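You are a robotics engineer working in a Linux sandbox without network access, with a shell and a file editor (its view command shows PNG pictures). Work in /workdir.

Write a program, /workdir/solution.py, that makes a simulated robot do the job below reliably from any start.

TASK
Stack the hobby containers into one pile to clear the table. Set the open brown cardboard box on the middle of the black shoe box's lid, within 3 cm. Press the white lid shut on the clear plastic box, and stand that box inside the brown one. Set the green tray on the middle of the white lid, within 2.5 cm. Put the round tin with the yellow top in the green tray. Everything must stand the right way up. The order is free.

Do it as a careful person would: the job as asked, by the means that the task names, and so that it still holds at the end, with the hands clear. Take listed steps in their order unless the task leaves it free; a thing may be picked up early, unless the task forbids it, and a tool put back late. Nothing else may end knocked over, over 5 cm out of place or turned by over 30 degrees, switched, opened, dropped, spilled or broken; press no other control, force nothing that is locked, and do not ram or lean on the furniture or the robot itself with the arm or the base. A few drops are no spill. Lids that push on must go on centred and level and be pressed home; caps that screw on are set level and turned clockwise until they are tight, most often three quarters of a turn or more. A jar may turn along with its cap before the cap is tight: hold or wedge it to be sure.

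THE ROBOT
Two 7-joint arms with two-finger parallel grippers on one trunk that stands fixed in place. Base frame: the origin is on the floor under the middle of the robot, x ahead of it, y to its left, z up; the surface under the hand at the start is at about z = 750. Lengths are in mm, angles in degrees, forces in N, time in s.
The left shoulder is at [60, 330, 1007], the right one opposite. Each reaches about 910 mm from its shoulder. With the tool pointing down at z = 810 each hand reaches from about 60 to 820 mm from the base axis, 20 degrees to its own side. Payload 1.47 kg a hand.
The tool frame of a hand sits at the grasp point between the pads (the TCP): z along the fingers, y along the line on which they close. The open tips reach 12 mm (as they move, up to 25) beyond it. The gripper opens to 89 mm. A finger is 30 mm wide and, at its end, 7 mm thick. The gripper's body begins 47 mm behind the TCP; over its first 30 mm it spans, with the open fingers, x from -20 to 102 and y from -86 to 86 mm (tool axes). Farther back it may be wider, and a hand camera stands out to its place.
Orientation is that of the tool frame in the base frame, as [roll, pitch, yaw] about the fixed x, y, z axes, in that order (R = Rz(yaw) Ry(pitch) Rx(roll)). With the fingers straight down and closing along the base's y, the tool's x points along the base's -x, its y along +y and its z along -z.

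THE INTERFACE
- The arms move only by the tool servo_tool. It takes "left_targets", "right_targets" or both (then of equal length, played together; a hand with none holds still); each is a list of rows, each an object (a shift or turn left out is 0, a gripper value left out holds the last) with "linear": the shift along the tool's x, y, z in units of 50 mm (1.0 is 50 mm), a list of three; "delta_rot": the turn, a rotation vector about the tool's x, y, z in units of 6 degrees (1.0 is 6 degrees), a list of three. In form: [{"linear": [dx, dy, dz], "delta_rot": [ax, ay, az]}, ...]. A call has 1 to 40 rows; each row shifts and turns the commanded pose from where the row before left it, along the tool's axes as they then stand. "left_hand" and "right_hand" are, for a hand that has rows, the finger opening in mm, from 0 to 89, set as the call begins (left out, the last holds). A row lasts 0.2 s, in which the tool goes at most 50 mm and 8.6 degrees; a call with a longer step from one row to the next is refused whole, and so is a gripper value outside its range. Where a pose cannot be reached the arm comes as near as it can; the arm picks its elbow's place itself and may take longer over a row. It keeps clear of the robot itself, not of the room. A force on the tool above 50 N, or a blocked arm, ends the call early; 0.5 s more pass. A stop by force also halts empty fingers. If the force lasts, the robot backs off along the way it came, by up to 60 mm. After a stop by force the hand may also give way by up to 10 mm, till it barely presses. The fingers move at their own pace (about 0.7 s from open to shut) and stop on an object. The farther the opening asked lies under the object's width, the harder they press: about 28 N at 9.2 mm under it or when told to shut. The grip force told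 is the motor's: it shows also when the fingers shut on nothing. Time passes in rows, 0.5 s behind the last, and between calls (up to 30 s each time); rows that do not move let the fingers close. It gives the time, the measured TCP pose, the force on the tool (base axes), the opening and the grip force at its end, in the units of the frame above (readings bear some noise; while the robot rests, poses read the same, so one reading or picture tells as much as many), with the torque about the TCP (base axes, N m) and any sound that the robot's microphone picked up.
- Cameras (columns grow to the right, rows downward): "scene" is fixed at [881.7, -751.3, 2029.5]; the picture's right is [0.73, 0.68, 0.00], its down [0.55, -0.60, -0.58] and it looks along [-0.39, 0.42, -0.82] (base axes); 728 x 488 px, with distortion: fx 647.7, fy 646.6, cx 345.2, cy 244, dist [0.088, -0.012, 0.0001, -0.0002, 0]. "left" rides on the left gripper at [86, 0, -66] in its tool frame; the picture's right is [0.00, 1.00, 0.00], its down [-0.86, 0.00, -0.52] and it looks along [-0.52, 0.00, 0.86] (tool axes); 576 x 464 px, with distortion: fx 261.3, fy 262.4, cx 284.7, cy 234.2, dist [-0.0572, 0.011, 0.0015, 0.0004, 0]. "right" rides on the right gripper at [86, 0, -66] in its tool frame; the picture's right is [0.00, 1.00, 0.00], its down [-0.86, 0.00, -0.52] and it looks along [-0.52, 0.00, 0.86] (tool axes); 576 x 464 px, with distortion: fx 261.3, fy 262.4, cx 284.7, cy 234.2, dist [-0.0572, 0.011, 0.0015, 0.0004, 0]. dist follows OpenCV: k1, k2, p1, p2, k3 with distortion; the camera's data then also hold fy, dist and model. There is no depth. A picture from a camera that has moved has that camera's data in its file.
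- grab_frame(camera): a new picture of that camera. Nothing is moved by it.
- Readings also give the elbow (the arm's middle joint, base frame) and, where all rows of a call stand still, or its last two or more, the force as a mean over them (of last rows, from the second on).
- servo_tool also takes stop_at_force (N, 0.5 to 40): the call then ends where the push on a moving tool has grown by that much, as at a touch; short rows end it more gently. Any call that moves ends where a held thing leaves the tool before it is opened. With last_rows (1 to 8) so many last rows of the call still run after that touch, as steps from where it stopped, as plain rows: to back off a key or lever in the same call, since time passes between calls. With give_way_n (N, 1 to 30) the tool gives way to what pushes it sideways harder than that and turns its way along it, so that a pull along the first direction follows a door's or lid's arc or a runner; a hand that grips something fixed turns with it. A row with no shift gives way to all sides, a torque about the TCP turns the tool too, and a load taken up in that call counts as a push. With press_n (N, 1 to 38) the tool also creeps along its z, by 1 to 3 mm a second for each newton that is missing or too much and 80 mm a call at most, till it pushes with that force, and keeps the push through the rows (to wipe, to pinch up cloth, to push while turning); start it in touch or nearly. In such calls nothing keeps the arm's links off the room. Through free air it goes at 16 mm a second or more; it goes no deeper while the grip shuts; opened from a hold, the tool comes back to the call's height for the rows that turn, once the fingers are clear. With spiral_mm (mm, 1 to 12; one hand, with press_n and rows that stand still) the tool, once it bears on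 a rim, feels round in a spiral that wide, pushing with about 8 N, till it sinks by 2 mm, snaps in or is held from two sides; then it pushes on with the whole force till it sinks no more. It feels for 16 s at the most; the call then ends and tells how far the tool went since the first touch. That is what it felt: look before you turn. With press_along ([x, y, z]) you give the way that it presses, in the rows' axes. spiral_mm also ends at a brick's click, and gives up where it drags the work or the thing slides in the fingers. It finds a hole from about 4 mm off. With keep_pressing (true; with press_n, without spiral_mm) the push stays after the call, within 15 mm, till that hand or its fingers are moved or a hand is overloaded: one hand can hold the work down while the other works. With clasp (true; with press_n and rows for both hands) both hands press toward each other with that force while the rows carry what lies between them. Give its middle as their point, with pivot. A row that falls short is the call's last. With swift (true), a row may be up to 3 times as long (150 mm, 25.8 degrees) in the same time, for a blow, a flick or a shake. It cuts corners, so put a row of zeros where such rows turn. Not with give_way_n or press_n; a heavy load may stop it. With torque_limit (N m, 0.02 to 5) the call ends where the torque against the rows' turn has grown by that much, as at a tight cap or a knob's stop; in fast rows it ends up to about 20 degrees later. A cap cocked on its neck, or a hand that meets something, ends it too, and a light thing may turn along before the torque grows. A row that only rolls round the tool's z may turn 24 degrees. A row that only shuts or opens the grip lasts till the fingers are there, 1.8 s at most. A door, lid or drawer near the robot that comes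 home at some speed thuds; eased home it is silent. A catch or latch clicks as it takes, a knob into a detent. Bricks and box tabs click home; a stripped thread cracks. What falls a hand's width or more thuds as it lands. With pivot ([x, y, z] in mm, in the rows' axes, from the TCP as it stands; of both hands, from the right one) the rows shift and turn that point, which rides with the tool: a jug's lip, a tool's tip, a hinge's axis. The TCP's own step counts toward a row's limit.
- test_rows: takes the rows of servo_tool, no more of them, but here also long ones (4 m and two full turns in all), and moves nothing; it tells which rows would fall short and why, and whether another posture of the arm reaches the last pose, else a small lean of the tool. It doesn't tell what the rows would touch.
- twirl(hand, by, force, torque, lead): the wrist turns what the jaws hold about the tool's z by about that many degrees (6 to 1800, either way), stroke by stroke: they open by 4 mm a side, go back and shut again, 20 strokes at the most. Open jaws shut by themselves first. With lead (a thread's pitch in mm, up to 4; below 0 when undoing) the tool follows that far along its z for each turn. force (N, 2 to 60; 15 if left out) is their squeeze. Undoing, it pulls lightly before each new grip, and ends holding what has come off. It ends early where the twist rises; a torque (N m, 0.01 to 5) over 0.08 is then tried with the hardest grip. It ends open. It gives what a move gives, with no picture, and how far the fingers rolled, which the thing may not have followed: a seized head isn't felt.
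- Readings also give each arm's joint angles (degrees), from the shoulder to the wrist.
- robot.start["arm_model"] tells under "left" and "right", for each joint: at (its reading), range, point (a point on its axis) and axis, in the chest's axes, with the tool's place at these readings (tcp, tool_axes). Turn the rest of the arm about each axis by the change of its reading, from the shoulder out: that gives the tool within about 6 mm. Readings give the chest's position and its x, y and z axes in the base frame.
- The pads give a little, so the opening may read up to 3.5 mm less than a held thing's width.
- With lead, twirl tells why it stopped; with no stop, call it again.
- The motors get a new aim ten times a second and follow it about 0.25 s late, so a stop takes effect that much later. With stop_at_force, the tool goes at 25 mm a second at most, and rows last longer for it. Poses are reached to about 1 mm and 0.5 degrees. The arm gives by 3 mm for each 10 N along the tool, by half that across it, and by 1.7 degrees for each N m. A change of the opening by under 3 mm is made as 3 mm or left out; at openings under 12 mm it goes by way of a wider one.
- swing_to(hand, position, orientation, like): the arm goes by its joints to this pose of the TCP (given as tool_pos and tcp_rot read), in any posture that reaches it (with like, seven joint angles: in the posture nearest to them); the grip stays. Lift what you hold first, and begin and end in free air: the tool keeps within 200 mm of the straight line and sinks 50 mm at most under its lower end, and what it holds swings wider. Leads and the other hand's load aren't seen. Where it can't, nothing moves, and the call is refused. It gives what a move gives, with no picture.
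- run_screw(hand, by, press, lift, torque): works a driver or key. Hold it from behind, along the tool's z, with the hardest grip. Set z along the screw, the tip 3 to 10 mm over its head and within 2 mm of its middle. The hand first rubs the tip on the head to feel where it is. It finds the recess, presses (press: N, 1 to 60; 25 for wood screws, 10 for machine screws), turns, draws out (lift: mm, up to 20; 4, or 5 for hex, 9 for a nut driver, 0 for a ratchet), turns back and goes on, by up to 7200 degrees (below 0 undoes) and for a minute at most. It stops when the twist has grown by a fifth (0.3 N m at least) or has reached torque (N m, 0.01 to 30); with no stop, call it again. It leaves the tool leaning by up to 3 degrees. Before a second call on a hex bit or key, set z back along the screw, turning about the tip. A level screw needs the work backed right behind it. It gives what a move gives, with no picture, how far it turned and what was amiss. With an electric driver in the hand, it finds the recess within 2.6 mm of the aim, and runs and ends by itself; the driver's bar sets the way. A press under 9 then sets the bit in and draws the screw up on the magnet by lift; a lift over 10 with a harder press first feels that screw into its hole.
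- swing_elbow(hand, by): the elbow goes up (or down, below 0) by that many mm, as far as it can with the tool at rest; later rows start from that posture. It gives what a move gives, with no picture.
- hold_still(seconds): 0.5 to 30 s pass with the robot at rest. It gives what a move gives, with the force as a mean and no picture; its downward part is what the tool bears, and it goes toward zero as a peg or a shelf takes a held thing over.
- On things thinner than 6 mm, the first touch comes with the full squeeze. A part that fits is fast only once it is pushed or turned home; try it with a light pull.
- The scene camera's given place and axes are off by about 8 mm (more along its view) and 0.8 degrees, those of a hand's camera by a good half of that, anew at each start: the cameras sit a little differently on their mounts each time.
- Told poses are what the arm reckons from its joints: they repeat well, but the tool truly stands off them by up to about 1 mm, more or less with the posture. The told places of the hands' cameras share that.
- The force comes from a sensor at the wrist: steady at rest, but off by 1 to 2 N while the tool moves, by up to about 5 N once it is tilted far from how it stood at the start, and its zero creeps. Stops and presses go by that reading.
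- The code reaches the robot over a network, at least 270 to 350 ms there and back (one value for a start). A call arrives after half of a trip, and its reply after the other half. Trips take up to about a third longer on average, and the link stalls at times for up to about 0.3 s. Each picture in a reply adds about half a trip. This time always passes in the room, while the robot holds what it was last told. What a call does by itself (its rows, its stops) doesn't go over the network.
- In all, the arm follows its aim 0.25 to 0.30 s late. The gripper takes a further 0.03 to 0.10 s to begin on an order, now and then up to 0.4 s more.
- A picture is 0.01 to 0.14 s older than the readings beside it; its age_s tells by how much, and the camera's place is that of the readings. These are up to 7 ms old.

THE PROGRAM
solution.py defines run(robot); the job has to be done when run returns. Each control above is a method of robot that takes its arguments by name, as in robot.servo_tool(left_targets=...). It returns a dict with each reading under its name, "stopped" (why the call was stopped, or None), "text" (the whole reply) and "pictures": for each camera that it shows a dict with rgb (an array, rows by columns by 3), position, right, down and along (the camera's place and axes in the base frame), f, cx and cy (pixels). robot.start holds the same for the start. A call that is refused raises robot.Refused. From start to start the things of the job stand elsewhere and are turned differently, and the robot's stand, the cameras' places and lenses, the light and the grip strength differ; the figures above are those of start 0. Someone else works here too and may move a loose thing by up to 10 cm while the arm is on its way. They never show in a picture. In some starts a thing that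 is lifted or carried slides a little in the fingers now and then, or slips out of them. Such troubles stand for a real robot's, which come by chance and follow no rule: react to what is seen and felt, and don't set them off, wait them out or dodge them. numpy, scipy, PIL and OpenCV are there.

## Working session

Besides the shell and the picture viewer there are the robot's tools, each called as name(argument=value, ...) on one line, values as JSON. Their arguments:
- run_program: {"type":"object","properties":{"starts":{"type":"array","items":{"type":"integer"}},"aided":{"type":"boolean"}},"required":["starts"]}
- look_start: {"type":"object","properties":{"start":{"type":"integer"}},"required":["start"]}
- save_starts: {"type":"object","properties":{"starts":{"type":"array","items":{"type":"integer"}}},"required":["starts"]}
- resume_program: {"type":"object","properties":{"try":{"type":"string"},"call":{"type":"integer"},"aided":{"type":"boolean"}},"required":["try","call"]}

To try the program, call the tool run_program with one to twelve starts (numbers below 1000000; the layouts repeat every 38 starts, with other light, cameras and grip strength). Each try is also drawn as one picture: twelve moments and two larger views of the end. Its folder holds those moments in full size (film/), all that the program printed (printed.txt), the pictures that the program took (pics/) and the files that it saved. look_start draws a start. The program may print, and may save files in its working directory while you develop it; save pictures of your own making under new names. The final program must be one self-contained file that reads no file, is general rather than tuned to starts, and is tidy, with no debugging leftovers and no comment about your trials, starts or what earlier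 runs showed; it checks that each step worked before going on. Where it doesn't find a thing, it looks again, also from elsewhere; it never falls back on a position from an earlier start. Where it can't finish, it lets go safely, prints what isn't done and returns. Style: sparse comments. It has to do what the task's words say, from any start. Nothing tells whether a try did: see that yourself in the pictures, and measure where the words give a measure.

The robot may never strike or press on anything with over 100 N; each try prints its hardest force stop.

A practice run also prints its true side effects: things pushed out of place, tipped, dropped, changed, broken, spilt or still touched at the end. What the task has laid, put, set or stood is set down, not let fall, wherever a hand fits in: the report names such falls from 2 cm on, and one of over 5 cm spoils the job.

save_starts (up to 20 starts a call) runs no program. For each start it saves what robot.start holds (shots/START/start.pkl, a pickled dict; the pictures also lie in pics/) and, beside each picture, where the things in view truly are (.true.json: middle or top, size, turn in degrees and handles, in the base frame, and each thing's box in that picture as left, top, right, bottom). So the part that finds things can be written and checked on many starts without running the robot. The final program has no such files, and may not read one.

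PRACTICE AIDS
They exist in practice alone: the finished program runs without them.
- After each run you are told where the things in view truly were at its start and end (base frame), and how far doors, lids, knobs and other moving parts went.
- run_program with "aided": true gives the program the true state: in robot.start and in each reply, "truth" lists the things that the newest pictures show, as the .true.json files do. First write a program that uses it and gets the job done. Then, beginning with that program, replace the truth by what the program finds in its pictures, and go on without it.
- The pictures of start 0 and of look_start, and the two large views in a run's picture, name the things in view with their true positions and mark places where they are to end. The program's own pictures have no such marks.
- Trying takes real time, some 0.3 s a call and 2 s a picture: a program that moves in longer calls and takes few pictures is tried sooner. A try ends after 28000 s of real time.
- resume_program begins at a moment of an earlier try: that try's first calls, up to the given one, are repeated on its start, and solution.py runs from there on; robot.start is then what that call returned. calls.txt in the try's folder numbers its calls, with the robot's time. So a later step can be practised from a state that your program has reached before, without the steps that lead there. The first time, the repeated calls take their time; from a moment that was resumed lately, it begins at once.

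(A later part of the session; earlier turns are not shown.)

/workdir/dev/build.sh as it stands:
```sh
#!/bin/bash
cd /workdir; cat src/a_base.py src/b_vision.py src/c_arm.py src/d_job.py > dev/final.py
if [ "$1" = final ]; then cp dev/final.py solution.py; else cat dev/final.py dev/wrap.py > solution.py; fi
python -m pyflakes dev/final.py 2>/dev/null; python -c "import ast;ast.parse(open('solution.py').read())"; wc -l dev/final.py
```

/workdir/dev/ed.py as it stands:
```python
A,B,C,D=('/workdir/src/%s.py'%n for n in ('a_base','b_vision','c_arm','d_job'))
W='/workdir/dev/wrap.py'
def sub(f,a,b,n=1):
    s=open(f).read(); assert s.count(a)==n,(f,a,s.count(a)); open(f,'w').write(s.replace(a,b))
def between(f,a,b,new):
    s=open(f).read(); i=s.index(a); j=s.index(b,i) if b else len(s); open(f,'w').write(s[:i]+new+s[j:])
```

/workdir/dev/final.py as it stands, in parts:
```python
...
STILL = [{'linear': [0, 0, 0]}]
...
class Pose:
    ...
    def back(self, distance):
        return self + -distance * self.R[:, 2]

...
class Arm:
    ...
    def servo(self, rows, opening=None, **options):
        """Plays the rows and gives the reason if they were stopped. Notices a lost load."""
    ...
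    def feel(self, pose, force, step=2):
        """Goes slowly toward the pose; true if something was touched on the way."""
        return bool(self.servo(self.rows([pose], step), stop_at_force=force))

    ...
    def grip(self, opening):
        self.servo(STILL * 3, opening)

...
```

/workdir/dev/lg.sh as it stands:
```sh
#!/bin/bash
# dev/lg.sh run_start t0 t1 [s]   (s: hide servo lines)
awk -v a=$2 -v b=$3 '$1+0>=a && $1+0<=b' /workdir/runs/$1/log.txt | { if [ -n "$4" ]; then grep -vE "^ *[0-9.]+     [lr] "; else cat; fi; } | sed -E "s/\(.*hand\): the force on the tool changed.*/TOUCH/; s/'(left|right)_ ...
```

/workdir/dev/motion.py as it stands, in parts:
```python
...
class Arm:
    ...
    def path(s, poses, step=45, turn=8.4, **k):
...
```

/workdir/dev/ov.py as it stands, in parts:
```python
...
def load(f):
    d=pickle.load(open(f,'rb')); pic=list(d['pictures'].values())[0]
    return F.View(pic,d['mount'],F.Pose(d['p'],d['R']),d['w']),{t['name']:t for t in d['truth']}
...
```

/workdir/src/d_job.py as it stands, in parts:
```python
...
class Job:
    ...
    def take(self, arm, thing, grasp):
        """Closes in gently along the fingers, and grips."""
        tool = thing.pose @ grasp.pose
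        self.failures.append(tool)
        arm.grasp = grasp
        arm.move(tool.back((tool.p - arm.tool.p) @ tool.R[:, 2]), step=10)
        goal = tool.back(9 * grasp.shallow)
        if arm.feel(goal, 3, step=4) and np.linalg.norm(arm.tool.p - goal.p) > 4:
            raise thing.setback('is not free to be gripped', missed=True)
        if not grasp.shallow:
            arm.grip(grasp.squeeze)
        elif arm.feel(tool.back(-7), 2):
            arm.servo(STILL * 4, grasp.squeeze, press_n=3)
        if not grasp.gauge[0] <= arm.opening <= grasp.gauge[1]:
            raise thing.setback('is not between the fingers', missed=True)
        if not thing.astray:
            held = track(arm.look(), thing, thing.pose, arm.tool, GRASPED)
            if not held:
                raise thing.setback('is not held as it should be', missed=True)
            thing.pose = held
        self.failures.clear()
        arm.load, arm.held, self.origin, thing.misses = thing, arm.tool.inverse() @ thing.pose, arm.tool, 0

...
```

run_program(starts=[26,100,101,102,103,104,105,106,107,108,109,110], aided=true)

```text
start 26: the program ran to its end; ended at 631 s after 292 calls; force stops 0; side effects: none; picture: runs/040_start26/film.png
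truly, at the start (base frame, mm): kit box middle [393.0, 557.0, 768.0], turned 21.0 degrees; box lid middle [440.0, 50.0, 852.0], turned 0.0 degrees; lidded parts box middle [422.0, -467.0, 780.0], turned 166.0 degrees; kit box top [393.0, 557.0, 751.0], turned 21.0 degrees; parts tray middle [849.0, -201.0, 758.0], turned 0.0 degrees; lid middle [510.0, -180.0, 763.0], turned -90.0 degrees; tin of beeswax middle [642.0, 264.0, 762.0], turned -4.0 degrees; parts tray top [849.0, -201.0, 751.0], turned 0.0 degrees; shoe box middle [440.0, 50.0, 808.0], turned 0.0 degrees; plywood sheet middle [725.0, -335.0, 751.0], turned -8.0 degrees; display base middle [655.0, -555.0, 756.0], turned -90.0 degrees; hub disc middle [766.0, -305.0, 751.0], turned -8.0 degrees; spoked wheel middle [704.0, -82.0, 751.0], turned 6.0 degrees
truly, at the end (base frame, mm): kit box middle [441.0, 51.0, 888.0], turned -90.0 degrees; box lid middle [440.0, 50.0, 852.0], turned 0.0 degrees; lidded parts box middle [449.0, 51.0, 902.0], turned -1.0 degrees; parts tray middle [449.0, 53.0, 948.0], turned -1.0 degrees; lid middle [449.0, 51.0, 931.0], turned -1.0 degrees; tin of beeswax middle [449.0, 52.0, 954.0], turned -125.0 degrees; parts tray top [449.0, 53.0, 941.0], turned -1.0 degrees
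truly, parts that move: kitchen scale tare button slides from 0 (shut) to 2 (open) mm: -0 at the start, -0 to -0 on the way, -0 at the end
Trying again: the clear box slipped out.
Trying again: the clear box slipped out.
Trying again: the clear box slipped out.
The pile is complete.

start 100: the program ran to its end; ended at 451 s after 226 calls; force stops 0; side effects: none; picture: runs/040_start100/film.png
truly, at the start (base frame, mm): kit box middle [409.0, 497.0, 768.0], turned 2.0 degrees; box lid middle [390.0, 50.0, 852.0], turned 0.0 degrees; lidded parts box middle [324.0, -454.0, 780.0], turned -94.0 degrees; kit box top [409.0, 497.0, 751.0], turned 2.0 degrees; parts tray middle [470.0, -348.0, 758.0], turned 0.0 degrees; lid middle [460.0, -180.0, 763.0], turned -90.0 degrees; tin of beeswax middle [495.0, 273.0, 762.0], turned -158.0 degrees; parts tray top [470.0, -348.0, 751.0], turned 0.0 degrees; shoe box middle [390.0, 50.0, 808.0], turned 0.0 degrees; front bumper middle [593.0, 27.0, 751.0], turned -12.0 degrees; rear bumper middle [617.0, 60.0, 751.0], turned -49.0 degrees; hub disc middle [636.0, 83.0, 751.0], turned -25.0 degrees; side panel middle [685.0, 140.0, 807.0], turned 18.0 degrees; axle bar middle [633.0, -20.0, 751.0], turned -80.0 degrees; hub disc middle [644.0, 22.0, 751.0], turned -132.0 degrees; dashboard middle [666.0, 91.0, 751.0], turned -109.0 degrees
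truly, at the end (base frame, mm): kit box middle [390.0, 51.0, 887.0], turned -90.0 degrees; box lid middle [390.0, 50.0, 851.0], turned 0.0 degrees; lidded parts box middle [396.0, 58.0, 902.0], turned 178.0 degrees; parts tray middle [396.0, 60.0, 947.0], turned -1.0 degrees; lid middle [396.0, 58.0, 931.0], turned -1.0 degrees; tin of beeswax middle [395.0, 59.0, 953.0], turned 111.0 degrees; parts tray top [396.0, 60.0, 940.0], turned -1.0 degrees; display base middle [605.0, -555.0, 756.0], turned -90.0 degrees
Trying again: the brown box slipped out.
Trying again: the green tray slipped out.
The pile is complete.

start 101: the program ran to its end; ended at 322 s after 161 calls; force stops 0; side effects: none; picture: runs/040_start101/film.png
truly, at the start (base frame, mm): kit box middle [451.0, 410.0, 768.0], turned 50.0 degrees; box lid middle [490.0, 100.0, 852.0], turned 0.0 degrees; lidded parts box middle [549.0, -547.0, 780.0], turned 176.0 degrees; kit box top [451.0, 410.0, 751.0], turned 50.0 degrees; parts tray middle [735.0, -94.0, 758.0], turned 0.0 degrees; lid middle [560.0, -130.0, 763.0], turned -90.0 degrees; tin of beeswax middle [660.0, 300.0, 762.0], turned -90.0 degrees; parts tray top [735.0, -94.0, 751.0], turned 0.0 degrees; shoe box middle [490.0, 100.0, 808.0], turned 0.0 degrees; front bumper middle [693.0, 77.0, 751.0], turned -12.0 degrees; rear bumper middle [717.0, 110.0, 751.0], turned -49.0 degrees; hub disc middle [736.0, 133.0, 751.0], turned -25.0 degrees; side panel middle [785.0, 190.0, 807.0], turned 18.0 degrees; hub disc middle [744.0, 72.0, 751.0], turned -132.0 degrees; axle bar middle [733.0, 30.0, 751.0], turned -80.0 degrees; dashboard middle [766.0, 141.0, 751.0], turned -109.0 degrees
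truly, at the end (base frame, mm): kit box middle [492.0, 101.0, 888.0], turned 0.0 degrees; box lid middle [490.0, 100.0, 852.0], turned 0.0 degrees; lidded parts box middle [499.0, 100.0, 902.0], turned -179.0 degrees; kit box top [492.0, 101.0, 871.0], turned 0.0 degrees; parts tray middle [499.0, 101.0, 948.0], turned 2.0 degrees; lid middle [499.0, 100.0, 931.0], turned 2.0 degrees; tin of beeswax middle [499.0, 100.0, 954.0], turned 167.0 degrees; parts tray top [499.0, 101.0, 941.0], turned 2.0 degrees
The pile is complete.

start 102: the program ran to its end; ended at 313 s after 159 calls; force stops 0; side effects: none; picture: runs/040_start102/film.png
truly, at the start (base frame, mm): kit box middle [393.0, 557.0, 768.0], turned 21.0 degrees; box lid middle [440.0, 50.0, 852.0], turned 0.0 degrees; lidded parts box middle [422.0, -467.0, 780.0], turned 166.0 degrees; kit box top [393.0, 557.0, 751.0], turned 21.0 degrees; parts tray middle [849.0, -201.0, 758.0], turned 0.0 degrees; lid middle [510.0, -180.0, 763.0], turned -90.0 degrees; tin of beeswax middle [642.0, 264.0, 762.0], turned -4.0 degrees; parts tray top [849.0, -201.0, 751.0], turned 0.0 degrees; plywood sheet middle [725.0, -335.0, 751.0], turned -8.0 degrees; shoe box middle [440.0, 50.0, 808.0], turned 0.0 degrees; hub disc middle [766.0, -305.0, 751.0], turned -8.0 degrees; display base middle [655.0, -555.0, 756.0], turned -90.0 degrees; spoked wheel middle [704.0, -82.0, 751.0], turned 6.0 degrees; spoked wheel middle [753.0, -82.0, 751.0], turned 10.0 degrees; axle bar middle [683.0, -20.0, 751.0], turned -80.0 degrees
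truly, at the end (base frame, mm): kit box middle [439.0, 49.0, 888.0], turned -90.0 degrees; box lid middle [440.0, 50.0, 852.0], turned 0.0 degrees; lidded parts box middle [450.0, 49.0, 902.0], turned -179.0 degrees; parts tray middle [450.0, 50.0, 948.0], turned 1.0 degrees; lid middle [450.0, 49.0, 931.0], turned 1.0 degrees; tin of beeswax middle [449.0, 49.0, 954.0], turned -123.0 degrees; parts tray top [450.0, 50.0, 941.0], turned 1.0 degrees
The pile is complete.

start 103: the program ran to its end; ended at 315 s after 159 calls; force stops 0; side effects: none; picture: runs/040_start103/film.png
truly, at the start (base frame, mm): kit box middle [406.0, 270.0, 768.0], turned 59.0 degrees; box lid middle [440.0, 0.0, 852.0], turned 0.0 degrees; lidded parts box middle [375.0, -299.0, 780.0], turned -92.0 degrees; kit box top [406.0, 270.0, 751.0], turned 59.0 degrees; parts tray middle [784.0, -249.0, 758.0], turned 0.0 degrees; lid middle [510.0, -230.0, 763.0], turned -90.0 degrees; tin of beeswax middle [610.0, 200.0, 762.0], turned -90.0 degrees; parts tray top [784.0, -249.0, 751.0], turned 0.0 degrees; shoe box middle [440.0, 0.0, 808.0], turned 0.0 degrees; side panel middle [735.0, 90.0, 807.0], turned 18.0 degrees; front bumper middle [643.0, -23.0, 751.0], turned -12.0 degrees; rear bumper middle [667.0, 10.0, 751.0], turned -49.0 degrees; hub disc middle [686.0, 33.0, 751.0], turned -25.0 degrees; windscreen frame middle [735.0, 118.0, 789.0], turned 108.0 degrees
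truly, at the end (base frame, mm): kit box middle [442.0, 0.0, 888.0], turned 90.0 degrees; box lid middle [440.0, 0.0, 852.0], turned 0.0 degrees; lidded parts box middle [441.0, 8.0, 902.0], turned -180.0 degrees; parts tray middle [441.0, 9.0, 948.0], turned 0.0 degrees; lid middle [441.0, 8.0, 931.0], turned 0.0 degrees; tin of beeswax middle [441.0, 8.0, 954.0], turned -152.0 degrees; parts tray top [441.0, 9.0, 941.0], turned 0.0 degrees
The pile is complete.

start 104: the program ran to its end; ended at 368 s after 189 calls; force stops 0; side effects: none; picture: runs/040_start104/film.png
truly, at the start (base frame, mm): kit box middle [355.0, 393.0, 768.0], turned 9.0 degrees; box lid middle [440.0, 50.0, 852.0], turned 0.0 degrees; lidded parts box middle [529.0, -408.0, 780.0], turned -83.0 degrees; kit box top [355.0, 393.0, 751.0], turned 9.0 degrees; parts tray middle [720.0, -171.0, 758.0], turned 0.0 degrees; lid middle [510.0, -180.0, 763.0], turned -90.0 degrees; tin of beeswax middle [561.0, 255.0, 762.0], turned -165.0 degrees; parts tray top [720.0, -171.0, 751.0], turned 0.0 degrees; shoe box middle [440.0, 50.0, 808.0], turned 0.0 degrees; side panel middle [735.0, 140.0, 807.0], turned 18.0 degrees; front bumper middle [643.0, 27.0, 751.0], turned -12.0 degrees; rear bumper middle [667.0, 60.0, 751.0], turned -49.0 degrees; hub disc middle [686.0, 83.0, 751.0], turned -25.0 degrees; windscreen frame middle [735.0, 168.0, 789.0], turned 108.0 degrees; plywood sheet middle [725.0, -335.0, 751.0], turned -8.0 degrees; steering wheel middle [738.0, 154.0, 771.0], turned 108.0 degrees
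truly, at the end (base frame, mm): kit box middle [441.0, 49.0, 887.0], turned -91.0 degrees; box lid middle [440.0, 50.0, 851.0], turned 0.0 degrees; lidded parts box middle [439.0, 60.0, 902.0], turned -1.0 degrees; parts tray middle [438.0, 60.0, 947.0], turned 0.0 degrees; lid middle [439.0, 60.0, 931.0], turned -1.0 degrees; tin of beeswax middle [438.0, 58.0, 953.0], turned 117.0 degrees; parts tray top [438.0, 60.0, 940.0], turned 0.0 degrees
Trying again: the green tray slipped out.
The pile is complete.

start 105: the program ran to its end; ended at 328 s after 158 calls; force stops 0; side effects: none; picture: runs/040_start105/film.png
truly, at the start (base frame, mm): kit box middle [341.0, 439.0, 768.0], turned 19.0 degrees; box lid middle [390.0, 50.0, 852.0], turned 0.0 degrees; lidded parts box middle [450.0, -560.0, 780.0], turned 69.0 degrees; kit box top [341.0, 439.0, 751.0], turned 19.0 degrees; parts tray middle [771.0, -151.0, 758.0], turned 0.0 degrees; lid middle [460.0, -180.0, 763.0], turned -90.0 degrees; tin of beeswax middle [463.0, 223.0, 762.0], turned 139.0 degrees; parts tray top [771.0, -151.0, 751.0], turned 0.0 degrees; shoe box middle [390.0, 50.0, 808.0], turned 0.0 degrees; front bumper middle [593.0, 27.0, 751.0], turned -12.0 degrees; plywood sheet middle [675.0, -335.0, 751.0], turned -8.0 degrees; rear bumper middle [617.0, 60.0, 751.0], turned -49.0 degrees; side panel middle [685.0, 140.0, 807.0], turned 18.0 degrees; hub disc middle [636.0, 83.0, 751.0], turned -25.0 degrees; hub disc middle [716.0, -305.0, 751.0], turned -8.0 degrees; hub disc middle [644.0, 22.0, 751.0], turned -132.0 degrees
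truly, at the end (base frame, mm): kit box middle [391.0, 53.0, 888.0], turned -90.0 degrees; box lid middle [390.0, 50.0, 852.0], turned 0.0 degrees; lidded parts box middle [398.0, 53.0, 902.0], turned -179.0 degrees; kit box top [391.0, 53.0, 871.0], turned -90.0 degrees; parts tray middle [398.0, 52.0, 948.0], turned 1.0 degrees; lid middle [398.0, 53.0, 931.0], turned 1.0 degrees; tin of beeswax middle [399.0, 51.0, 954.0], turned -9.0 degrees; parts tray top [398.0, 52.0, 941.0], turned 1.0 degrees; display base middle [605.0, -555.0, 756.0], turned -90.0 degrees
The pile is complete.

start 106: the program ran to its end; ended at 334 s after 164 calls; force stops 0; side effects: none; picture: runs/040_start106/film.png
truly, at the start (base frame, mm): kit box middle [417.0, 462.0, 768.0], turned 141.0 degrees; box lid middle [440.0, 100.0, 852.0], turned 0.0 degrees; lidded parts box middle [487.0, -408.0, 780.0], turned 37.0 degrees; kit box top [417.0, 462.0, 751.0], turned 141.0 degrees; parts tray middle [790.0, -119.0, 758.0], turned 0.0 degrees; lid middle [510.0, -130.0, 763.0], turned -90.0 degrees; tin of beeswax middle [656.0, 318.0, 762.0], turned -93.0 degrees; parts tray top [790.0, -119.0, 751.0], turned 0.0 degrees; shoe box middle [440.0, 100.0, 808.0], turned 0.0 degrees; front bumper middle [643.0, 77.0, 751.0], turned -12.0 degrees; side panel middle [735.0, 190.0, 807.0], turned 18.0 degrees; rear bumper middle [667.0, 110.0, 751.0], turned -49.0 degrees; hub disc middle [686.0, 133.0, 751.0], turned -25.0 degrees; windscreen frame middle [735.0, 218.0, 789.0], turned 108.0 degrees; spoked wheel middle [704.0, -32.0, 751.0], turned 6.0 degrees; hub disc middle [694.0, 72.0, 751.0], turned -132.0 degrees
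truly, at the end (base frame, mm): kit box middle [439.0, 100.0, 887.0], turned 90.0 degrees; box lid middle [440.0, 100.0, 851.0], turned 0.0 degrees; lidded parts box middle [438.0, 109.0, 902.0], turned 2.0 degrees; parts tray middle [438.0, 110.0, 947.0], turned 2.0 degrees; lid middle [438.0, 109.0, 931.0], turned 2.0 degrees; tin of beeswax middle [439.0, 110.0, 953.0], turned 135.0 degrees; parts tray top [438.0, 110.0, 940.0], turned 2.0 degrees
The pile is complete.

start 107: the program ran to its end; ended at 696 s after 325 calls; force stops 0; side effects: none; picture: runs/040_start107/film.png
truly, at the start (base frame, mm): kit box middle [393.0, 401.0, 768.0], turned 155.0 degrees; box lid middle [440.0, 50.0, 852.0], turned 0.0 degrees; lidded parts box middle [358.0, -163.0, 780.0], turned -170.0 degrees; kit box top [393.0, 401.0, 751.0], turned 155.0 degrees; parts tray middle [789.0, -213.0, 758.0], turned 0.0 degrees; lid middle [510.0, -180.0, 763.0], turned -90.0 degrees; tin of beeswax middle [610.0, 250.0, 762.0], turned -90.0 degrees; parts tray top [789.0, -213.0, 751.0], turned 0.0 degrees; shoe box middle [440.0, 50.0, 808.0], turned 0.0 degrees; front bumper middle [643.0, 27.0, 751.0], turned -12.0 degrees; spoked wheel middle [704.0, -82.0, 751.0], turned 6.0 degrees; axle bar middle [683.0, -20.0, 751.0], turned -80.0 degrees; nose panel middle [712.0, -10.0, 751.0], turned -101.0 degrees; hub disc middle [694.0, 22.0, 751.0], turned -132.0 degrees; rear bumper middle [667.0, 60.0, 751.0], turned -49.0 degrees; floor plate middle [747.0, -49.0, 754.0], turned -123.0 degrees
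truly, at the end (base frame, mm): kit box middle [443.0, 60.0, 887.0], turned 92.0 degrees; box lid middle [443.0, 53.0, 851.0], turned 2.0 degrees; lidded parts box middle [444.0, 74.0, 901.0], turned -179.0 degrees; parts tray middle [443.0, 73.0, 947.0], turned 1.0 degrees; lid middle [444.0, 74.0, 930.0], turned 1.0 degrees; tin of beeswax middle [445.0, 74.0, 953.0], turned -151.0 degrees; parts tray top [443.0, 73.0, 940.0], turned 1.0 degrees
Trying again: the white lid slipped out.
Trying again: the white lid slipped out.
Trying again: the white lid is not between the fingers.
Trying again: the white lid is not between the fingers.
The pile is complete.

start 108: the program ran to its end; ended at 447 s after 225 calls; force stops 0; side effects: none; picture: runs/040_start108/film.png
truly, at the start (base frame, mm): kit box middle [421.0, 509.0, 768.0], turned -167.0 degrees; box lid middle [440.0, 50.0, 852.0], turned 0.0 degrees; lidded parts box middle [411.0, -457.0, 780.0], turned 106.0 degrees; kit box top [421.0, 509.0, 751.0], turned -167.0 degrees; parts tray middle [637.0, -206.0, 758.0], turned 0.0 degrees; lid middle [510.0, -180.0, 763.0], turned -90.0 degrees; tin of beeswax middle [610.0, 250.0, 762.0], turned -90.0 degrees; parts tray top [637.0, -206.0, 751.0], turned 0.0 degrees; plywood sheet middle [725.0, -335.0, 751.0], turned -8.0 degrees; hub disc middle [766.0, -305.0, 751.0], turned -8.0 degrees; shoe box middle [440.0, 50.0, 808.0], turned 0.0 degrees; spoked wheel middle [704.0, -82.0, 751.0], turned 6.0 degrees; display base middle [655.0, -555.0, 756.0], turned -90.0 degrees; spoked wheel middle [753.0, -82.0, 751.0], turned 10.0 degrees; axle bar middle [683.0, -20.0, 751.0], turned -80.0 degrees; floor plate middle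 [747.0, -49.0, 754.0], turned -123.0 degrees
truly, at the end (base frame, mm): kit box middle [439.0, 54.0, 887.0], turned 91.0 degrees; box lid middle [440.0, 50.0, 851.0], turned 0.0 degrees; lidded parts box middle [452.0, 66.0, 902.0], turned -180.0 degrees; kit box top [439.0, 54.0, 871.0], turned 91.0 degrees; parts tray middle [452.0, 66.0, 947.0], turned 1.0 degrees; lid middle [452.0, 66.0, 931.0], turned 0.0 degrees; tin of beeswax middle [452.0, 63.0, 953.0], turned -150.0 degrees; parts tray top [452.0, 66.0, 940.0], turned 1.0 degrees
Trying again: the white lid slipped out.
Trying again: the green tray slipped out.
The pile is complete.

start 109: the program ran to its end; ended at 382 s after 192 calls; force stops 0; side effects: none; picture: runs/040_start109/film.png
truly, at the start (base frame, mm): kit box middle [402.0, 234.0, 768.0], turned 178.0 degrees; box lid middle [390.0, 0.0, 852.0], turned 0.0 degrees; lidded parts box middle [337.0, -623.0, 780.0], turned 4.0 degrees; kit box top [402.0, 234.0, 751.0], turned 178.0 degrees; parts tray middle [720.0, -250.0, 758.0], turned 0.0 degrees; lid middle [460.0, -230.0, 763.0], turned -90.0 degrees; tin of beeswax middle [560.0, 200.0, 762.0], turned -90.0 degrees; parts tray top [720.0, -250.0, 751.0], turned 0.0 degrees; shoe box middle [390.0, 0.0, 808.0], turned 0.0 degrees; front bumper middle [593.0, -23.0, 751.0], turned -12.0 degrees; plywood sheet middle [675.0, -385.0, 751.0], turned -8.0 degrees; rear bumper middle [617.0, 10.0, 751.0], turned -49.0 degrees; side panel middle [685.0, 90.0, 807.0], turned 18.0 degrees; hub disc middle [636.0, 33.0, 751.0], turned -25.0 degrees; hub disc middle [644.0, -28.0, 751.0], turned -132.0 degrees; axle bar middle [633.0, -70.0, 751.0],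 turned -80.0 degrees
truly, at the end (base frame, mm): kit box middle [391.0, -1.0, 888.0], turned 180.0 degrees; box lid middle [390.0, 0.0, 852.0], turned 0.0 degrees; lidded parts box middle [389.0, 8.0, 902.0], turned -1.0 degrees; parts tray middle [389.0, 9.0, 948.0], turned 0.0 degrees; lid middle [389.0, 8.0, 931.0], turned -1.0 degrees; tin of beeswax middle [389.0, 8.0, 954.0], turned -152.0 degrees; parts tray top [389.0, 9.0, 941.0], turned 0.0 degrees
Trying again: the brown box has been moved.
The pile is complete.

start 110: the program ran to its end; ended at 408 s after 202 calls; force stops 0; side effects: none; picture: runs/040_start110/film.png
truly, at the start (base frame, mm): kit box middle [418.0, 510.0, 768.0], turned 174.0 degrees; box lid middle [440.0, 50.0, 852.0], turned 0.0 degrees; lidded parts box middle [460.0, -525.0, 780.0], turned -125.0 degrees; kit box top [418.0, 510.0, 751.0], turned 174.0 degrees; parts tray middle [734.0, -185.0, 758.0], turned 0.0 degrees; lid middle [510.0, -180.0, 763.0], turned -90.0 degrees; tin of beeswax middle [554.0, 319.0, 762.0], turned -142.0 degrees; parts tray top [734.0, -185.0, 751.0], turned 0.0 degrees; shoe box middle [440.0, 50.0, 808.0], turned 0.0 degrees; front bumper middle [643.0, 27.0, 751.0], turned -12.0 degrees; rear bumper middle [667.0, 60.0, 751.0], turned -49.0 degrees; side panel middle [735.0, 140.0, 807.0], turned 18.0 degrees; hub disc middle [686.0, 83.0, 751.0], turned -25.0 degrees; hub disc middle [694.0, 22.0, 751.0], turned -132.0 degrees; axle bar middle [683.0, -20.0, 751.0], turned -80.0 degrees; windscreen frame middle [735.0, 168.0, 789.0], turned 108.0 degrees
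truly, at the end (base frame, mm): kit box middle [441.0, 55.0, 887.0], turned 90.0 degrees; box lid middle [440.0, 50.0, 851.0], turned 0.0 degrees; lidded parts box middle [438.0, 64.0, 901.0], turned 0.0 degrees; parts tray middle [439.0, 65.0, 947.0], turned 0.0 degrees; lid middle [438.0, 64.0, 930.0], turned 0.0 degrees; tin of beeswax middle [439.0, 64.0, 953.0], turned 127.0 degrees; parts tray top [439.0, 65.0, 940.0], turned 0.0 degrees
Trying again: the brown box has been moved.
Trying again: the clear box slipped out.
The pile is complete.
```

```bash
cd /workdir && python dev/sum.py 040
```

```text
26: 137 tub slipped out. S(420,-454,750 t0/0 e1) 203 tub slipped out. S(515,-460,750 t0/0 e1) 269 tub slipped out. S(425,-402,784 t83/81 e3) R(r16 l38 c30 >0) S(492,-590,750 t0/0 e2) N L4.8 L3.5 627 The pile is complete.
100: 92 box slipped out. S(411,500,750 t0/0 e2) N N L4.4 L2.4 327 tray slipped out. S(468,-359,748 t1/0 e2) 447 The pile is complete.
101: N L4.9 L3.7 318 The pile is complete.
102: N L4.6 L3.5 309 The pile is complete.
103: N L4.8 L3.5 311 The pile is complete.
104: N L4.6 L2.7 249 tray slipped out. S(720,-170,747 t1/0 e3) 364 The pile is complete.
105: N L5.1 L4.1 324 The pile is complete.
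106: N L4.2 L2.3 331 The pile is complete.
107: 177 lid slipped out. S(503,-175,755 t4/3 e1) 238 lid slipped out. S(589,-72,795 t64/64 e1) R(r7 l64 c0 >0) 354 lid is not between fingers. S(590,-84,802 t120/60 e2) R(r41 l4 c0 >70) 418 lid is not between fingers. S(597,-91,755 t4/3 e1) R(r2 l4 c0 >0) S(450,-322,756 t4/3 e1) N L3.9 L2.0 692 The pile is complete.
108: 179 lid slipped out. S(504,-173,755 t4/3 e2) N N L4.9 L3.4 327 tray slipped out. S(638,-204,747 t1/0 e3) 443 The pile is complete.
109: 121 box has been moved. N L4.5 L3.2 378 The pile is complete.
110: 79 box has been moved. 151 tub slipped out. S(453,-434,750 t0/0 e2) N L5.0 L2.9 404 The pile is complete.
```

```bash
cd /workdir && dev/lg.sh 040_start107 335 420 | grep -v SEARCH | grep -E "OPTION|SAY|SURVEY|saf|press|h:"; python - <<'EOF'
import pickle,glob
last=None
for f in sorted(glob.glob('/workdir/runs/040_start107/s*.pkl')):
    t={x['name']:x for x in pickle.load(open(f,'rb'))['truth']}
    s=[(n,[round(c) for c in t[n]['centre']],round(t[n]['yaw'])) for n in ('box lid','kit box') if n in t]
    if s!=last: print(f[-22:],s)
    last=s
EOF
```

```text
 341.6 OPTION right 7 lean 63.5 cost 0 land 0.0 lean 0.0 [450.0, -337.5, 788.0] z 999.9
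 346.5 r 15 {h: 26.0} [593.4, -154.5, 883.1] [-116.3, 0.5, 2.9] F [0.2, -0.4, -0.1] w 26.0 
 352.0 r 17 {'saf': 3} [590.7, -96.0, 853.9] [-116.6, 0.1, 3.1] F [0.0, 0.0, -0.5] w 26.0 
 354.6 r 9 {'saf': 2} [589.9, -80.6, 847.6] [-116.3, 0.5, 3.1] F [0.1, -0.8, 0.4] w 26.0 
 354.6 SAY Trying again: the white lid is not between the fingers.
 356.3 r 3 {h: 20.0} [589.9, -80.7, 847.6] [-116.3, 0.5, 3.1] F [0.04, -0.47, -0.1] w 20.0 
 384.6 SURVEY white lid misses 1 [590.2, -83.5, 801.5] y-176.8 t120.4 ERR [-0.2, -1.1, 1.2] 0.2 (true t60)
 404.9 OPTION right 41 lean 3.6 cost 0.0 land 70.2 lean 53.8 [472.8, -361.0, 803.6] z 971.1
 409.8 r 15 {h: 28.0} [674.6, -92.0, 892.9] [179.4, 3.5, -86.9] F [0.2, -0.2, 0.2] w 28.1 
 411.0 r 2 {'saf': 12} [675.9, -90.0, 896.7] [179.4, 3.5, -86.9] F [0.1, -0.3, 0.3] w 28.1 
 417.1 r 20 {'saf': 3} [674.5, -85.2, 820.8] [179.9, 3.5, -86.6] F [0.1, -0.4, 0.5] w 28.1 
 418.9 r 3 {h: 0.0} [674.6, -85.7, 820.7] [-180.0, 3.5, -86.6] F [0.04, -0.06, 0.42] w 12.0 
 418.9 SAY Trying again: the white lid is not between the fingers.
107/s000_overviews.pkl [('box lid', [440, 50, 852], 0), ('kit box', [393, 401, 768], 155)]
start107/s018_take.pkl [('box lid', [440, 50, 852], 0), ('kit box', [394, 403, 768], 155)]
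_start107/s019_put.pkl [('box lid', [440, 50, 852], 0), ('kit box', [440, 48, 931], 90)]
rt107/s020_inspect.pkl [('box lid', [440, 50, 852], 0), ('kit box', [441, 54, 888], 91)]
107/s059_sightings.pkl [('box lid', [439, 53, 852], 1), ('kit box', [440, 57, 888], 92)]
107/s067_sightings.pkl [('box lid', [439, 54, 852], 1), ('kit box', [440, 58, 888], 92)]
107/s075_sightings.pkl [('box lid', [443, 53, 852], 2), ('kit box', [443, 59, 888], 92)]
rt107/s089_inspect.pkl [('box lid', [443, 53, 851], 2), ('kit box', [443, 60, 887], 92)]
```

```bash
cd /workdir && python - <<'EOF'
import sys; sys.path.insert(0,'dev')
from ed import *
sub(D,'''        if not grasp.shallow:
            arm.grip(grasp.squeeze)
        elif arm.feel(tool.back(-7), 2):
            arm.servo(STILL * 4, grasp.squeeze, press_n=3)
''','''        if grasp.shallow and arm.feel(tool.back(-7), 2):
            arm.servo(STILL * 4, grasp.squeeze, press_n=3)
        else:
            arm.grip(grasp.squeeze)
''')
EOF
dev/build.sh
```

```text
1412 dev/final.py
```

run_program(starts=[0,2,3,10,11,17,22,33,36,107], aided=true)

```text
start 0: the program ran to its end; ended at 386 s after 191 calls; force stops 0; side effects: none; picture: runs/041_start0/film.png
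truly, at the start (base frame, mm): kit box middle [369.0, 424.0, 768.0], turned 103.0 degrees; box lid middle [390.0, 50.0, 852.0], turned 0.0 degrees; lidded parts box middle [393.0, -473.0, 780.0], turned -141.0 degrees; kit box top [369.0, 424.0, 751.0], turned 103.0 degrees; parts tray middle [649.0, -155.0, 758.0], turned 0.0 degrees; lid middle [460.0, -180.0, 763.0], turned -90.0 degrees; tin of beeswax middle [478.0, 223.0, 762.0], turned -74.0 degrees; parts tray top [649.0, -155.0, 751.0], turned 0.0 degrees; shoe box middle [390.0, 50.0, 808.0], turned 0.0 degrees; plywood sheet middle [675.0, -335.0, 751.0], turned -8.0 degrees; hub disc middle [716.0, -305.0, 751.0], turned -8.0 degrees; front bumper middle [593.0, 27.0, 751.0], turned -12.0 degrees; spoked wheel middle [654.0, -82.0, 751.0], turned 6.0 degrees; side panel middle [685.0, 140.0, 807.0], turned 18.0 degrees; rear bumper middle [617.0, 60.0, 751.0], turned -49.0 degrees; hub disc middle [636.0, 83.0, 751.0], turned -25.0 degrees
truly, at the end (base frame, mm): kit box middle [390.0, 51.0, 888.0], turned 0.0 degrees; box lid middle [390.0, 50.0, 852.0], turned 0.0 degrees; lidded parts box middle [390.0, 60.0, 902.0], turned 180.0 degrees; parts tray middle [391.0, 61.0, 948.0], turned 0.0 degrees; lid middle [390.0, 60.0, 931.0], turned 0.0 degrees; tin of beeswax middle [390.0, 61.0, 954.0], turned 136.0 degrees; parts tray top [391.0, 61.0, 941.0], turned 0.0 degrees; display base middle [605.0, -555.0, 756.0], turned -90.0 degrees
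Trying again: the white lid slipped out.
The pile is complete.

start 2: the program ran to its end; ended at 379 s after 184 calls; force stops 0; side effects: none; picture: runs/041_start2/film.png
truly, at the start (base frame, mm): kit box middle [410.0, 462.0, 768.0], turned -9.0 degrees; box lid middle [440.0, 100.0, 852.0], turned 0.0 degrees; lidded parts box middle [475.0, -411.0, 780.0], turned 120.0 degrees; kit box top [410.0, 462.0, 751.0], turned -9.0 degrees; parts tray middle [744.0, -150.0, 758.0], turned 0.0 degrees; lid middle [510.0, -130.0, 763.0], turned -90.0 degrees; tin of beeswax middle [588.0, 288.0, 762.0], turned -167.0 degrees; parts tray top [744.0, -150.0, 751.0], turned 0.0 degrees; shoe box middle [440.0, 100.0, 808.0], turned 0.0 degrees; front bumper middle [643.0, 77.0, 751.0], turned -12.0 degrees; rear bumper middle [667.0, 110.0, 751.0], turned -49.0 degrees; side panel middle [735.0, 190.0, 807.0], turned 18.0 degrees; hub disc middle [686.0, 133.0, 751.0], turned -25.0 degrees; axle bar middle [683.0, 30.0, 751.0], turned -80.0 degrees; hub disc middle [694.0, 72.0, 751.0], turned -132.0 degrees; dashboard middle [716.0, 141.0, 751.0], turned -109.0 degrees
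truly, at the end (base frame, mm): kit box middle [440.0, 104.0, 887.0], turned -90.0 degrees; box lid middle [440.0, 100.0, 851.0], turned 0.0 degrees; lidded parts box middle [449.0, 112.0, 902.0], turned -179.0 degrees; parts tray middle [449.0, 113.0, 947.0], turned 1.0 degrees; lid middle [449.0, 112.0, 931.0], turned 1.0 degrees; tin of beeswax middle [449.0, 110.0, 953.0], turned 79.0 degrees; parts tray top [449.0, 113.0, 940.0], turned 1.0 degrees
Trying again: the clear box has been moved.
The pile is complete.

start 3: the program ran to its end; ended at 1302 s after 582 calls; force stops 0; side effects: food box/cap was dropped, not set down; picture: runs/041_start3/film.png
truly, at the start (base frame, mm): kit box middle [332.0, 478.0, 768.0], turned 73.0 degrees; box lid middle [390.0, 50.0, 852.0], turned 0.0 degrees; lidded parts box middle [424.0, -516.0, 780.0], turned -44.0 degrees; kit box top [332.0, 478.0, 751.0], turned 73.0 degrees; parts tray middle [654.0, -208.0, 758.0], turned 0.0 degrees; lid middle [460.0, -180.0, 763.0], turned -90.0 degrees; tin of beeswax middle [499.0, 236.0, 762.0], turned 71.0 degrees; parts tray top [654.0, -208.0, 751.0], turned 0.0 degrees; shoe box middle [390.0, 50.0, 808.0], turned 0.0 degrees; front bumper middle [593.0, 27.0, 751.0], turned -12.0 degrees; rear bumper middle [617.0, 60.0, 751.0], turned -49.0 degrees; side panel middle [685.0, 140.0, 807.0], turned 18.0 degrees; hub disc middle [636.0, 83.0, 751.0], turned -25.0 degrees; plywood sheet middle [675.0, -335.0, 751.0], turned -8.0 degrees; hub disc middle [644.0, 22.0, 751.0], turned -132.0 degrees; windscreen frame middle [685.0, 168.0, 789.0], turned 108.0 degrees
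truly, at the end (base frame, mm): kit box middle [394.0, 49.0, 888.0], turned 90.0 degrees; box lid middle [390.0, 48.0, 852.0], turned 0.0 degrees; lidded parts box middle [385.0, 44.0, 902.0], turned -2.0 degrees; parts tray middle [385.0, 43.0, 948.0], turned -2.0 degrees; lid middle [385.0, 44.0, 931.0], turned 178.0 degrees; tin of beeswax middle [385.0, 41.0, 954.0], turned -82.0 degrees; parts tray top [385.0, 43.0, 941.0], turned -2.0 degrees; display base middle [605.0, -555.0, 756.0], turned -90.0 degrees
Trying again: the white lid slipped out.
Trying again: the white lid slipped out.
Trying again: the white lid is not free to be gripped.
Trying again: the white lid is not free to be gripped.
Trying again: the white lid slipped out.
Trying again: the white lid is not between the fingers.
Trying again: the white lid is not between the fingers.
Trying again: the white lid slipped out.
Trying again: the white lid slipped out.
Trying again: the white lid slipped out.
Trying again: the white lid slipped out.
Trying again: the green tray has been moved.
The pile is complete.

start 10: the program ran to its end; ended at 443 s after 219 calls; force stops 0; side effects: none; picture: runs/041_start10/film.png
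truly, at the start (base frame, mm): kit box middle [419.0, 485.0, 768.0], turned -150.0 degrees; box lid middle [490.0, 50.0, 852.0], turned 0.0 degrees; lidded parts box middle [387.0, -351.0, 780.0], turned 112.0 degrees; kit box top [419.0, 485.0, 751.0], turned -150.0 degrees; parts tray middle [712.0, -219.0, 758.0], turned 0.0 degrees; lid middle [560.0, -180.0, 763.0], turned -90.0 degrees; tin of beeswax middle [607.0, 227.0, 762.0], turned -149.0 degrees; parts tray top [712.0, -219.0, 751.0], turned 0.0 degrees; shoe box middle [490.0, 50.0, 808.0], turned 0.0 degrees
truly, at the end (base frame, mm): kit box middle [491.0, 54.0, 887.0], turned 90.0 degrees; box lid middle [490.0, 50.0, 851.0], turned 0.0 degrees; lidded parts box middle [491.0, 76.0, 902.0], turned 180.0 degrees; parts tray middle [491.0, 76.0, 947.0], turned -1.0 degrees; lid middle [491.0, 76.0, 931.0], turned 0.0 degrees; tin of beeswax middle [489.0, 78.0, 953.0], turned 75.0 degrees; parts tray top [491.0, 76.0, 940.0], turned -1.0 degrees
Trying again: the brown box has been moved.
Trying again: the green tray slipped out.
The pile is complete.

start 11: the program ran to its end; ended at 330 s after 165 calls; force stops 0; side effects: none; picture: runs/041_start11/film.png
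truly, at the start (base frame, mm): kit box middle [425.0, 290.0, 768.0], turned 80.0 degrees; box lid middle [440.0, 0.0, 852.0], turned 0.0 degrees; lidded parts box middle [477.0, -531.0, 780.0], turned 144.0 degrees; kit box top [425.0, 290.0, 751.0], turned 80.0 degrees; parts tray middle [782.0, -244.0, 758.0], turned 0.0 degrees; lid middle [510.0, -230.0, 763.0], turned -90.0 degrees; tin of beeswax middle [610.0, 200.0, 762.0], turned -90.0 degrees; parts tray top [782.0, -244.0, 751.0], turned 0.0 degrees; shoe box middle [440.0, 0.0, 808.0], turned 0.0 degrees; front bumper middle [643.0, -23.0, 751.0], turned -12.0 degrees; rear bumper middle [667.0, 10.0, 751.0], turned -49.0 degrees; hub disc middle [686.0, 33.0, 751.0], turned -25.0 degrees; side panel middle [735.0, 90.0, 807.0], turned 18.0 degrees; hub disc middle [694.0, -28.0, 751.0], turned -132.0 degrees; axle bar middle [683.0, -70.0, 751.0], turned -80.0 degrees; dashboard middle [716.0, 41.0, 751.0], turned -109.0 degrees
truly, at the end (base frame, mm): kit box middle [441.0, 1.0, 887.0], turned 0.0 degrees; box lid middle [440.0, 0.0, 851.0], turned 0.0 degrees; lidded parts box middle [451.0, 8.0, 902.0], turned -179.0 degrees; parts tray middle [451.0, 9.0, 947.0], turned 2.0 degrees; lid middle [451.0, 8.0, 931.0], turned 1.0 degrees; tin of beeswax middle [451.0, 7.0, 953.0], turned -148.0 degrees; parts tray top [451.0, 9.0, 940.0], turned 2.0 degrees
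The pile is complete.

start 17: the program ran to its end; ended at 1659 s after 706 calls; force stops 0; side effects: none; picture: runs/041_start17/film.png
truly, at the start (base frame, mm): kit box middle [339.0, 561.0, 768.0], turned 40.0 degrees; box lid middle [390.0, 100.0, 852.0], turned 0.0 degrees; lidded parts box middle [445.0, -531.0, 780.0], turned 78.0 degrees; kit box top [339.0, 561.0, 751.0], turned 40.0 degrees; parts tray middle [514.0, -347.0, 758.0], turned 0.0 degrees; lid middle [460.0, -130.0, 763.0], turned -90.0 degrees; tin of beeswax middle [565.0, 313.0, 762.0], turned 6.0 degrees; parts tray top [514.0, -347.0, 751.0], turned 0.0 degrees; shoe box middle [390.0, 100.0, 808.0], turned 0.0 degrees; plywood sheet middle [675.0, -285.0, 751.0], turned -8.0 degrees; front bumper middle [593.0, 77.0, 751.0], turned -12.0 degrees; rear bumper middle [617.0, 110.0, 751.0], turned -49.0 degrees; hub disc middle [716.0, -255.0, 751.0], turned -8.0 degrees; spoked wheel middle [654.0, -32.0, 751.0], turned 6.0 degrees; axle bar middle [633.0, 30.0, 751.0], turned -80.0 degrees; side panel middle [685.0, 190.0, 807.0], turned 18.0 degrees
truly, at the end (base frame, mm): kit box middle [395.0, 107.0, 888.0], turned -91.0 degrees; box lid middle [390.0, 100.0, 852.0], turned 0.0 degrees; lidded parts box middle [394.0, 92.0, 902.0], turned 178.0 degrees; kit box top [395.0, 107.0, 871.0], turned -91.0 degrees; parts tray middle [394.0, 93.0, 947.0], turned -2.0 degrees; lid middle [394.0, 92.0, 931.0], turned -2.0 degrees; tin of beeswax middle [394.0, 93.0, 953.0], turned -84.0 degrees; parts tray top [394.0, 93.0, 941.0], turned -2.0 degrees; display base middle [605.0, -505.0, 756.0], turned -90.0 degrees
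Trying again: the white lid slipped out.
Trying again: the white lid is not between the fingers.
Trying again: the white lid is not free to be gripped.
Trying again: the white lid slipped out.
Trying again: the white lid slipped out.
Trying again: the white lid slipped out.
Trying again: the white lid slipped out.
Trying again: the white lid is not between the fingers.
Trying again: the white lid is not between the fingers.
Trying again: the green tray slipped out.
Trying again: the green tray slipped out.
The pile is complete.

start 22: the program ran to its end; ended at 1226 s after 552 calls; force stops 0; side effects: parts tray tipped; parts tray was dropped, not set down; picture: runs/041_start22/film.png
truly, at the start (base frame, mm): kit box middle [417.0, 432.0, 768.0], turned -73.0 degrees; box lid middle [440.0, 0.0, 852.0], turned 0.0 degrees; lidded parts box middle [428.0, -557.0, 780.0], turned 111.0 degrees; kit box top [417.0, 432.0, 751.0], turned -73.0 degrees; parts tray middle [738.0, -208.0, 758.0], turned 0.0 degrees; lid middle [510.0, -230.0, 763.0], turned -90.0 degrees; tin of beeswax middle [610.0, 200.0, 762.0], turned -90.0 degrees; parts tray top [738.0, -208.0, 751.0], turned 0.0 degrees; shoe box middle [440.0, 0.0, 808.0], turned 0.0 degrees; side panel middle [735.0, 90.0, 807.0], turned 18.0 degrees; front bumper middle [643.0, -23.0, 751.0], turned -12.0 degrees; rear bumper middle [667.0, 10.0, 751.0], turned -49.0 degrees; hub disc middle [686.0, 33.0, 751.0], turned -25.0 degrees; windscreen frame middle [735.0, 118.0, 789.0], turned 108.0 degrees; steering wheel middle [738.0, 104.0, 771.0], turned 108.0 degrees; side panel middle [730.0, 106.0, 757.0], turned 18.0 degrees
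truly, at the end (base frame, mm): kit box middle [439.0, -1.0, 888.0], turned -90.0 degrees; box lid middle [439.0, -2.0, 852.0], turned 0.0 degrees; lidded parts box middle [434.0, -16.0, 902.0], turned 178.0 degrees; kit box top [439.0, -1.0, 871.0], turned -90.0 degrees; parts tray middle [622.0, -401.0, 760.0], turned 23.0 degrees; lid middle [434.0, -16.0, 931.0], turned 178.0 degrees; tin of beeswax middle [610.0, 200.0, 762.0], turned -90.0 degrees; parts tray top [622.0, -401.0, 767.0], turned 23.0 degrees
Trying again: the white lid slipped out.
Trying again: the white lid slipped out.
Trying again: the white lid slipped out.
Trying again: the white lid slipped out.
Trying again: the white lid slipped out.
Trying again: the white lid is not between the fingers.
Trying again: the white lid is not between the fingers.
Trying again: the white lid slipped out.
Trying again: the green tray slipped out.
Trying again: the green tray is not free to be gripped.
Trying again: the green tray is not free to be gripped.
Trying again: the green tray is not free to be gripped.
Trying again: the green tray is not free to be gripped.
Trying again: the green tray is not free to be gripped.
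Trying again: the green tray is not free to be gripped.
Trying again: the green tray is not free to be gripped.
Stopped: the green tray cannot be gripped. Not done: set the green tray on the lid; put the tin in the tray.

start 33: the program ran to its end; ended at 394 s after 195 calls; force stops 0; side effects: none; picture: runs/041_start33/film.png
truly, at the start (base frame, mm): kit box middle [402.0, 234.0, 768.0], turned 178.0 degrees; box lid middle [390.0, 0.0, 852.0], turned 0.0 degrees; lidded parts box middle [337.0, -623.0, 780.0], turned 4.0 degrees; kit box top [402.0, 234.0, 751.0], turned 178.0 degrees; parts tray middle [720.0, -250.0, 758.0], turned 0.0 degrees; lid middle [460.0, -230.0, 763.0], turned -90.0 degrees; tin of beeswax middle [560.0, 200.0, 762.0], turned -90.0 degrees; parts tray top [720.0, -250.0, 751.0], turned 0.0 degrees; shoe box middle [390.0, 0.0, 808.0], turned 0.0 degrees; side panel middle [685.0, 90.0, 807.0], turned 18.0 degrees; front bumper middle [593.0, -23.0, 751.0], turned -12.0 degrees; rear bumper middle [617.0, 10.0, 751.0], turned -49.0 degrees; hub disc middle [636.0, 33.0, 751.0], turned -25.0 degrees; hub disc middle [644.0, -28.0, 751.0], turned -132.0 degrees; display base middle [605.0, -605.0, 756.0], turned -90.0 degrees; axle bar middle [633.0, -70.0, 751.0], turned -80.0 degrees
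truly, at the end (base frame, mm): kit box middle [391.0, 0.0, 888.0], turned -180.0 degrees; box lid middle [390.0, 0.0, 852.0], turned 0.0 degrees; lidded parts box middle [399.0, 12.0, 902.0], turned -1.0 degrees; kit box top [391.0, 0.0, 871.0], turned -180.0 degrees; parts tray middle [399.0, 12.0, 948.0], turned 0.0 degrees; lid middle [399.0, 12.0, 931.0], turned -1.0 degrees; tin of beeswax middle [400.0, 11.0, 954.0], turned -152.0 degrees; parts tray top [399.0, 12.0, 941.0], turned 0.0 degrees
The pile is complete.

start 36: the program ran to its end; ended at 961 s after 430 calls; force stops 0; side effects: none; picture: runs/041_start36/film.png
truly, at the start (base frame, mm): kit box middle [386.0, 539.0, 768.0], turned 1.0 degrees; box lid middle [440.0, 100.0, 852.0], turned 0.0 degrees; lidded parts box middle [418.0, -469.0, 780.0], turned -114.0 degrees; kit box top [386.0, 539.0, 751.0], turned 1.0 degrees; parts tray middle [751.0, -126.0, 758.0], turned 0.0 degrees; lid middle [510.0, -130.0, 763.0], turned -90.0 degrees; tin of beeswax middle [556.0, 308.0, 762.0], turned -150.0 degrees; parts tray top [751.0, -126.0, 751.0], turned 0.0 degrees; shoe box middle [440.0, 100.0, 808.0], turned 0.0 degrees; plywood sheet middle [725.0, -285.0, 751.0], turned -8.0 degrees; front bumper middle [643.0, 77.0, 751.0], turned -12.0 degrees; rear bumper middle [667.0, 110.0, 751.0], turned -49.0 degrees; side panel middle [735.0, 190.0, 807.0], turned 18.0 degrees; hub disc middle [766.0, -255.0, 751.0], turned -8.0 degrees; hub disc middle [686.0, 133.0, 751.0], turned -25.0 degrees; display base middle [655.0, -505.0, 756.0], turned -90.0 degrees
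truly, at the end (base frame, mm): kit box middle [441.0, 99.0, 888.0], turned -92.0 degrees; box lid middle [440.0, 102.0, 852.0], turned 0.0 degrees; lidded parts box middle [430.0, 99.0, 902.0], turned -2.0 degrees; parts tray middle [430.0, 100.0, 948.0], turned -2.0 degrees; lid middle [430.0, 99.0, 931.0], turned 178.0 degrees; tin of beeswax middle [430.0, 99.0, 954.0], turned 115.0 degrees; parts tray top [430.0, 100.0, 941.0], turned -2.0 degrees
Trying again: the clear box slipped out.
Trying again: the clear box slipped out.
Trying again: the clear box slipped out.
Trying again: the clear box slipped out.
Trying again: the white lid slipped out.
Trying again: the white lid slipped out.
Trying again: the white lid slipped out.
Trying again: the green tray slipped out.
The pile is complete.

start 107: the program ran to its end; ended at 598 s after 280 calls; force stops 0; side effects: none; picture: runs/041_start107/film.png
truly, at the start (base frame, mm): kit box middle [393.0, 401.0, 768.0], turned 155.0 degrees; box lid middle [440.0, 50.0, 852.0], turned 0.0 degrees; lidded parts box middle [358.0, -163.0, 780.0], turned -170.0 degrees; kit box top [393.0, 401.0, 751.0], turned 155.0 degrees; parts tray middle [789.0, -213.0, 758.0], turned 0.0 degrees; lid middle [510.0, -180.0, 763.0], turned -90.0 degrees; tin of beeswax middle [610.0, 250.0, 762.0], turned -90.0 degrees; parts tray top [789.0, -213.0, 751.0], turned 0.0 degrees; shoe box middle [440.0, 50.0, 808.0], turned 0.0 degrees; front bumper middle [643.0, 27.0, 751.0], turned -12.0 degrees; spoked wheel middle [704.0, -82.0, 751.0], turned 6.0 degrees; axle bar middle [683.0, -20.0, 751.0], turned -80.0 degrees; nose panel middle [712.0, -10.0, 751.0], turned -101.0 degrees; hub disc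 middle [694.0, 22.0, 751.0], turned -132.0 degrees; rear bumper middle [667.0, 60.0, 751.0], turned -49.0 degrees; floor plate middle [747.0, -49.0, 754.0], turned -123.0 degrees
truly, at the end (base frame, mm): kit box middle [441.0, 56.0, 887.0], turned 91.0 degrees; box lid middle [440.0, 50.0, 851.0], turned 0.0 degrees; lidded parts box middle [443.0, 65.0, 902.0], turned 176.0 degrees; parts tray middle [441.0, 65.0, 947.0], turned -3.0 degrees; lid middle [443.0, 65.0, 931.0], turned -4.0 degrees; tin of beeswax middle [441.0, 63.0, 953.0], turned -155.0 degrees; parts tray top [441.0, 65.0, 940.0], turned -3.0 degrees
Trying again: the white lid slipped out.
Trying again: the white lid is not between the fingers.
Trying again: the white lid is not free to be gripped.
The pile is complete.
```

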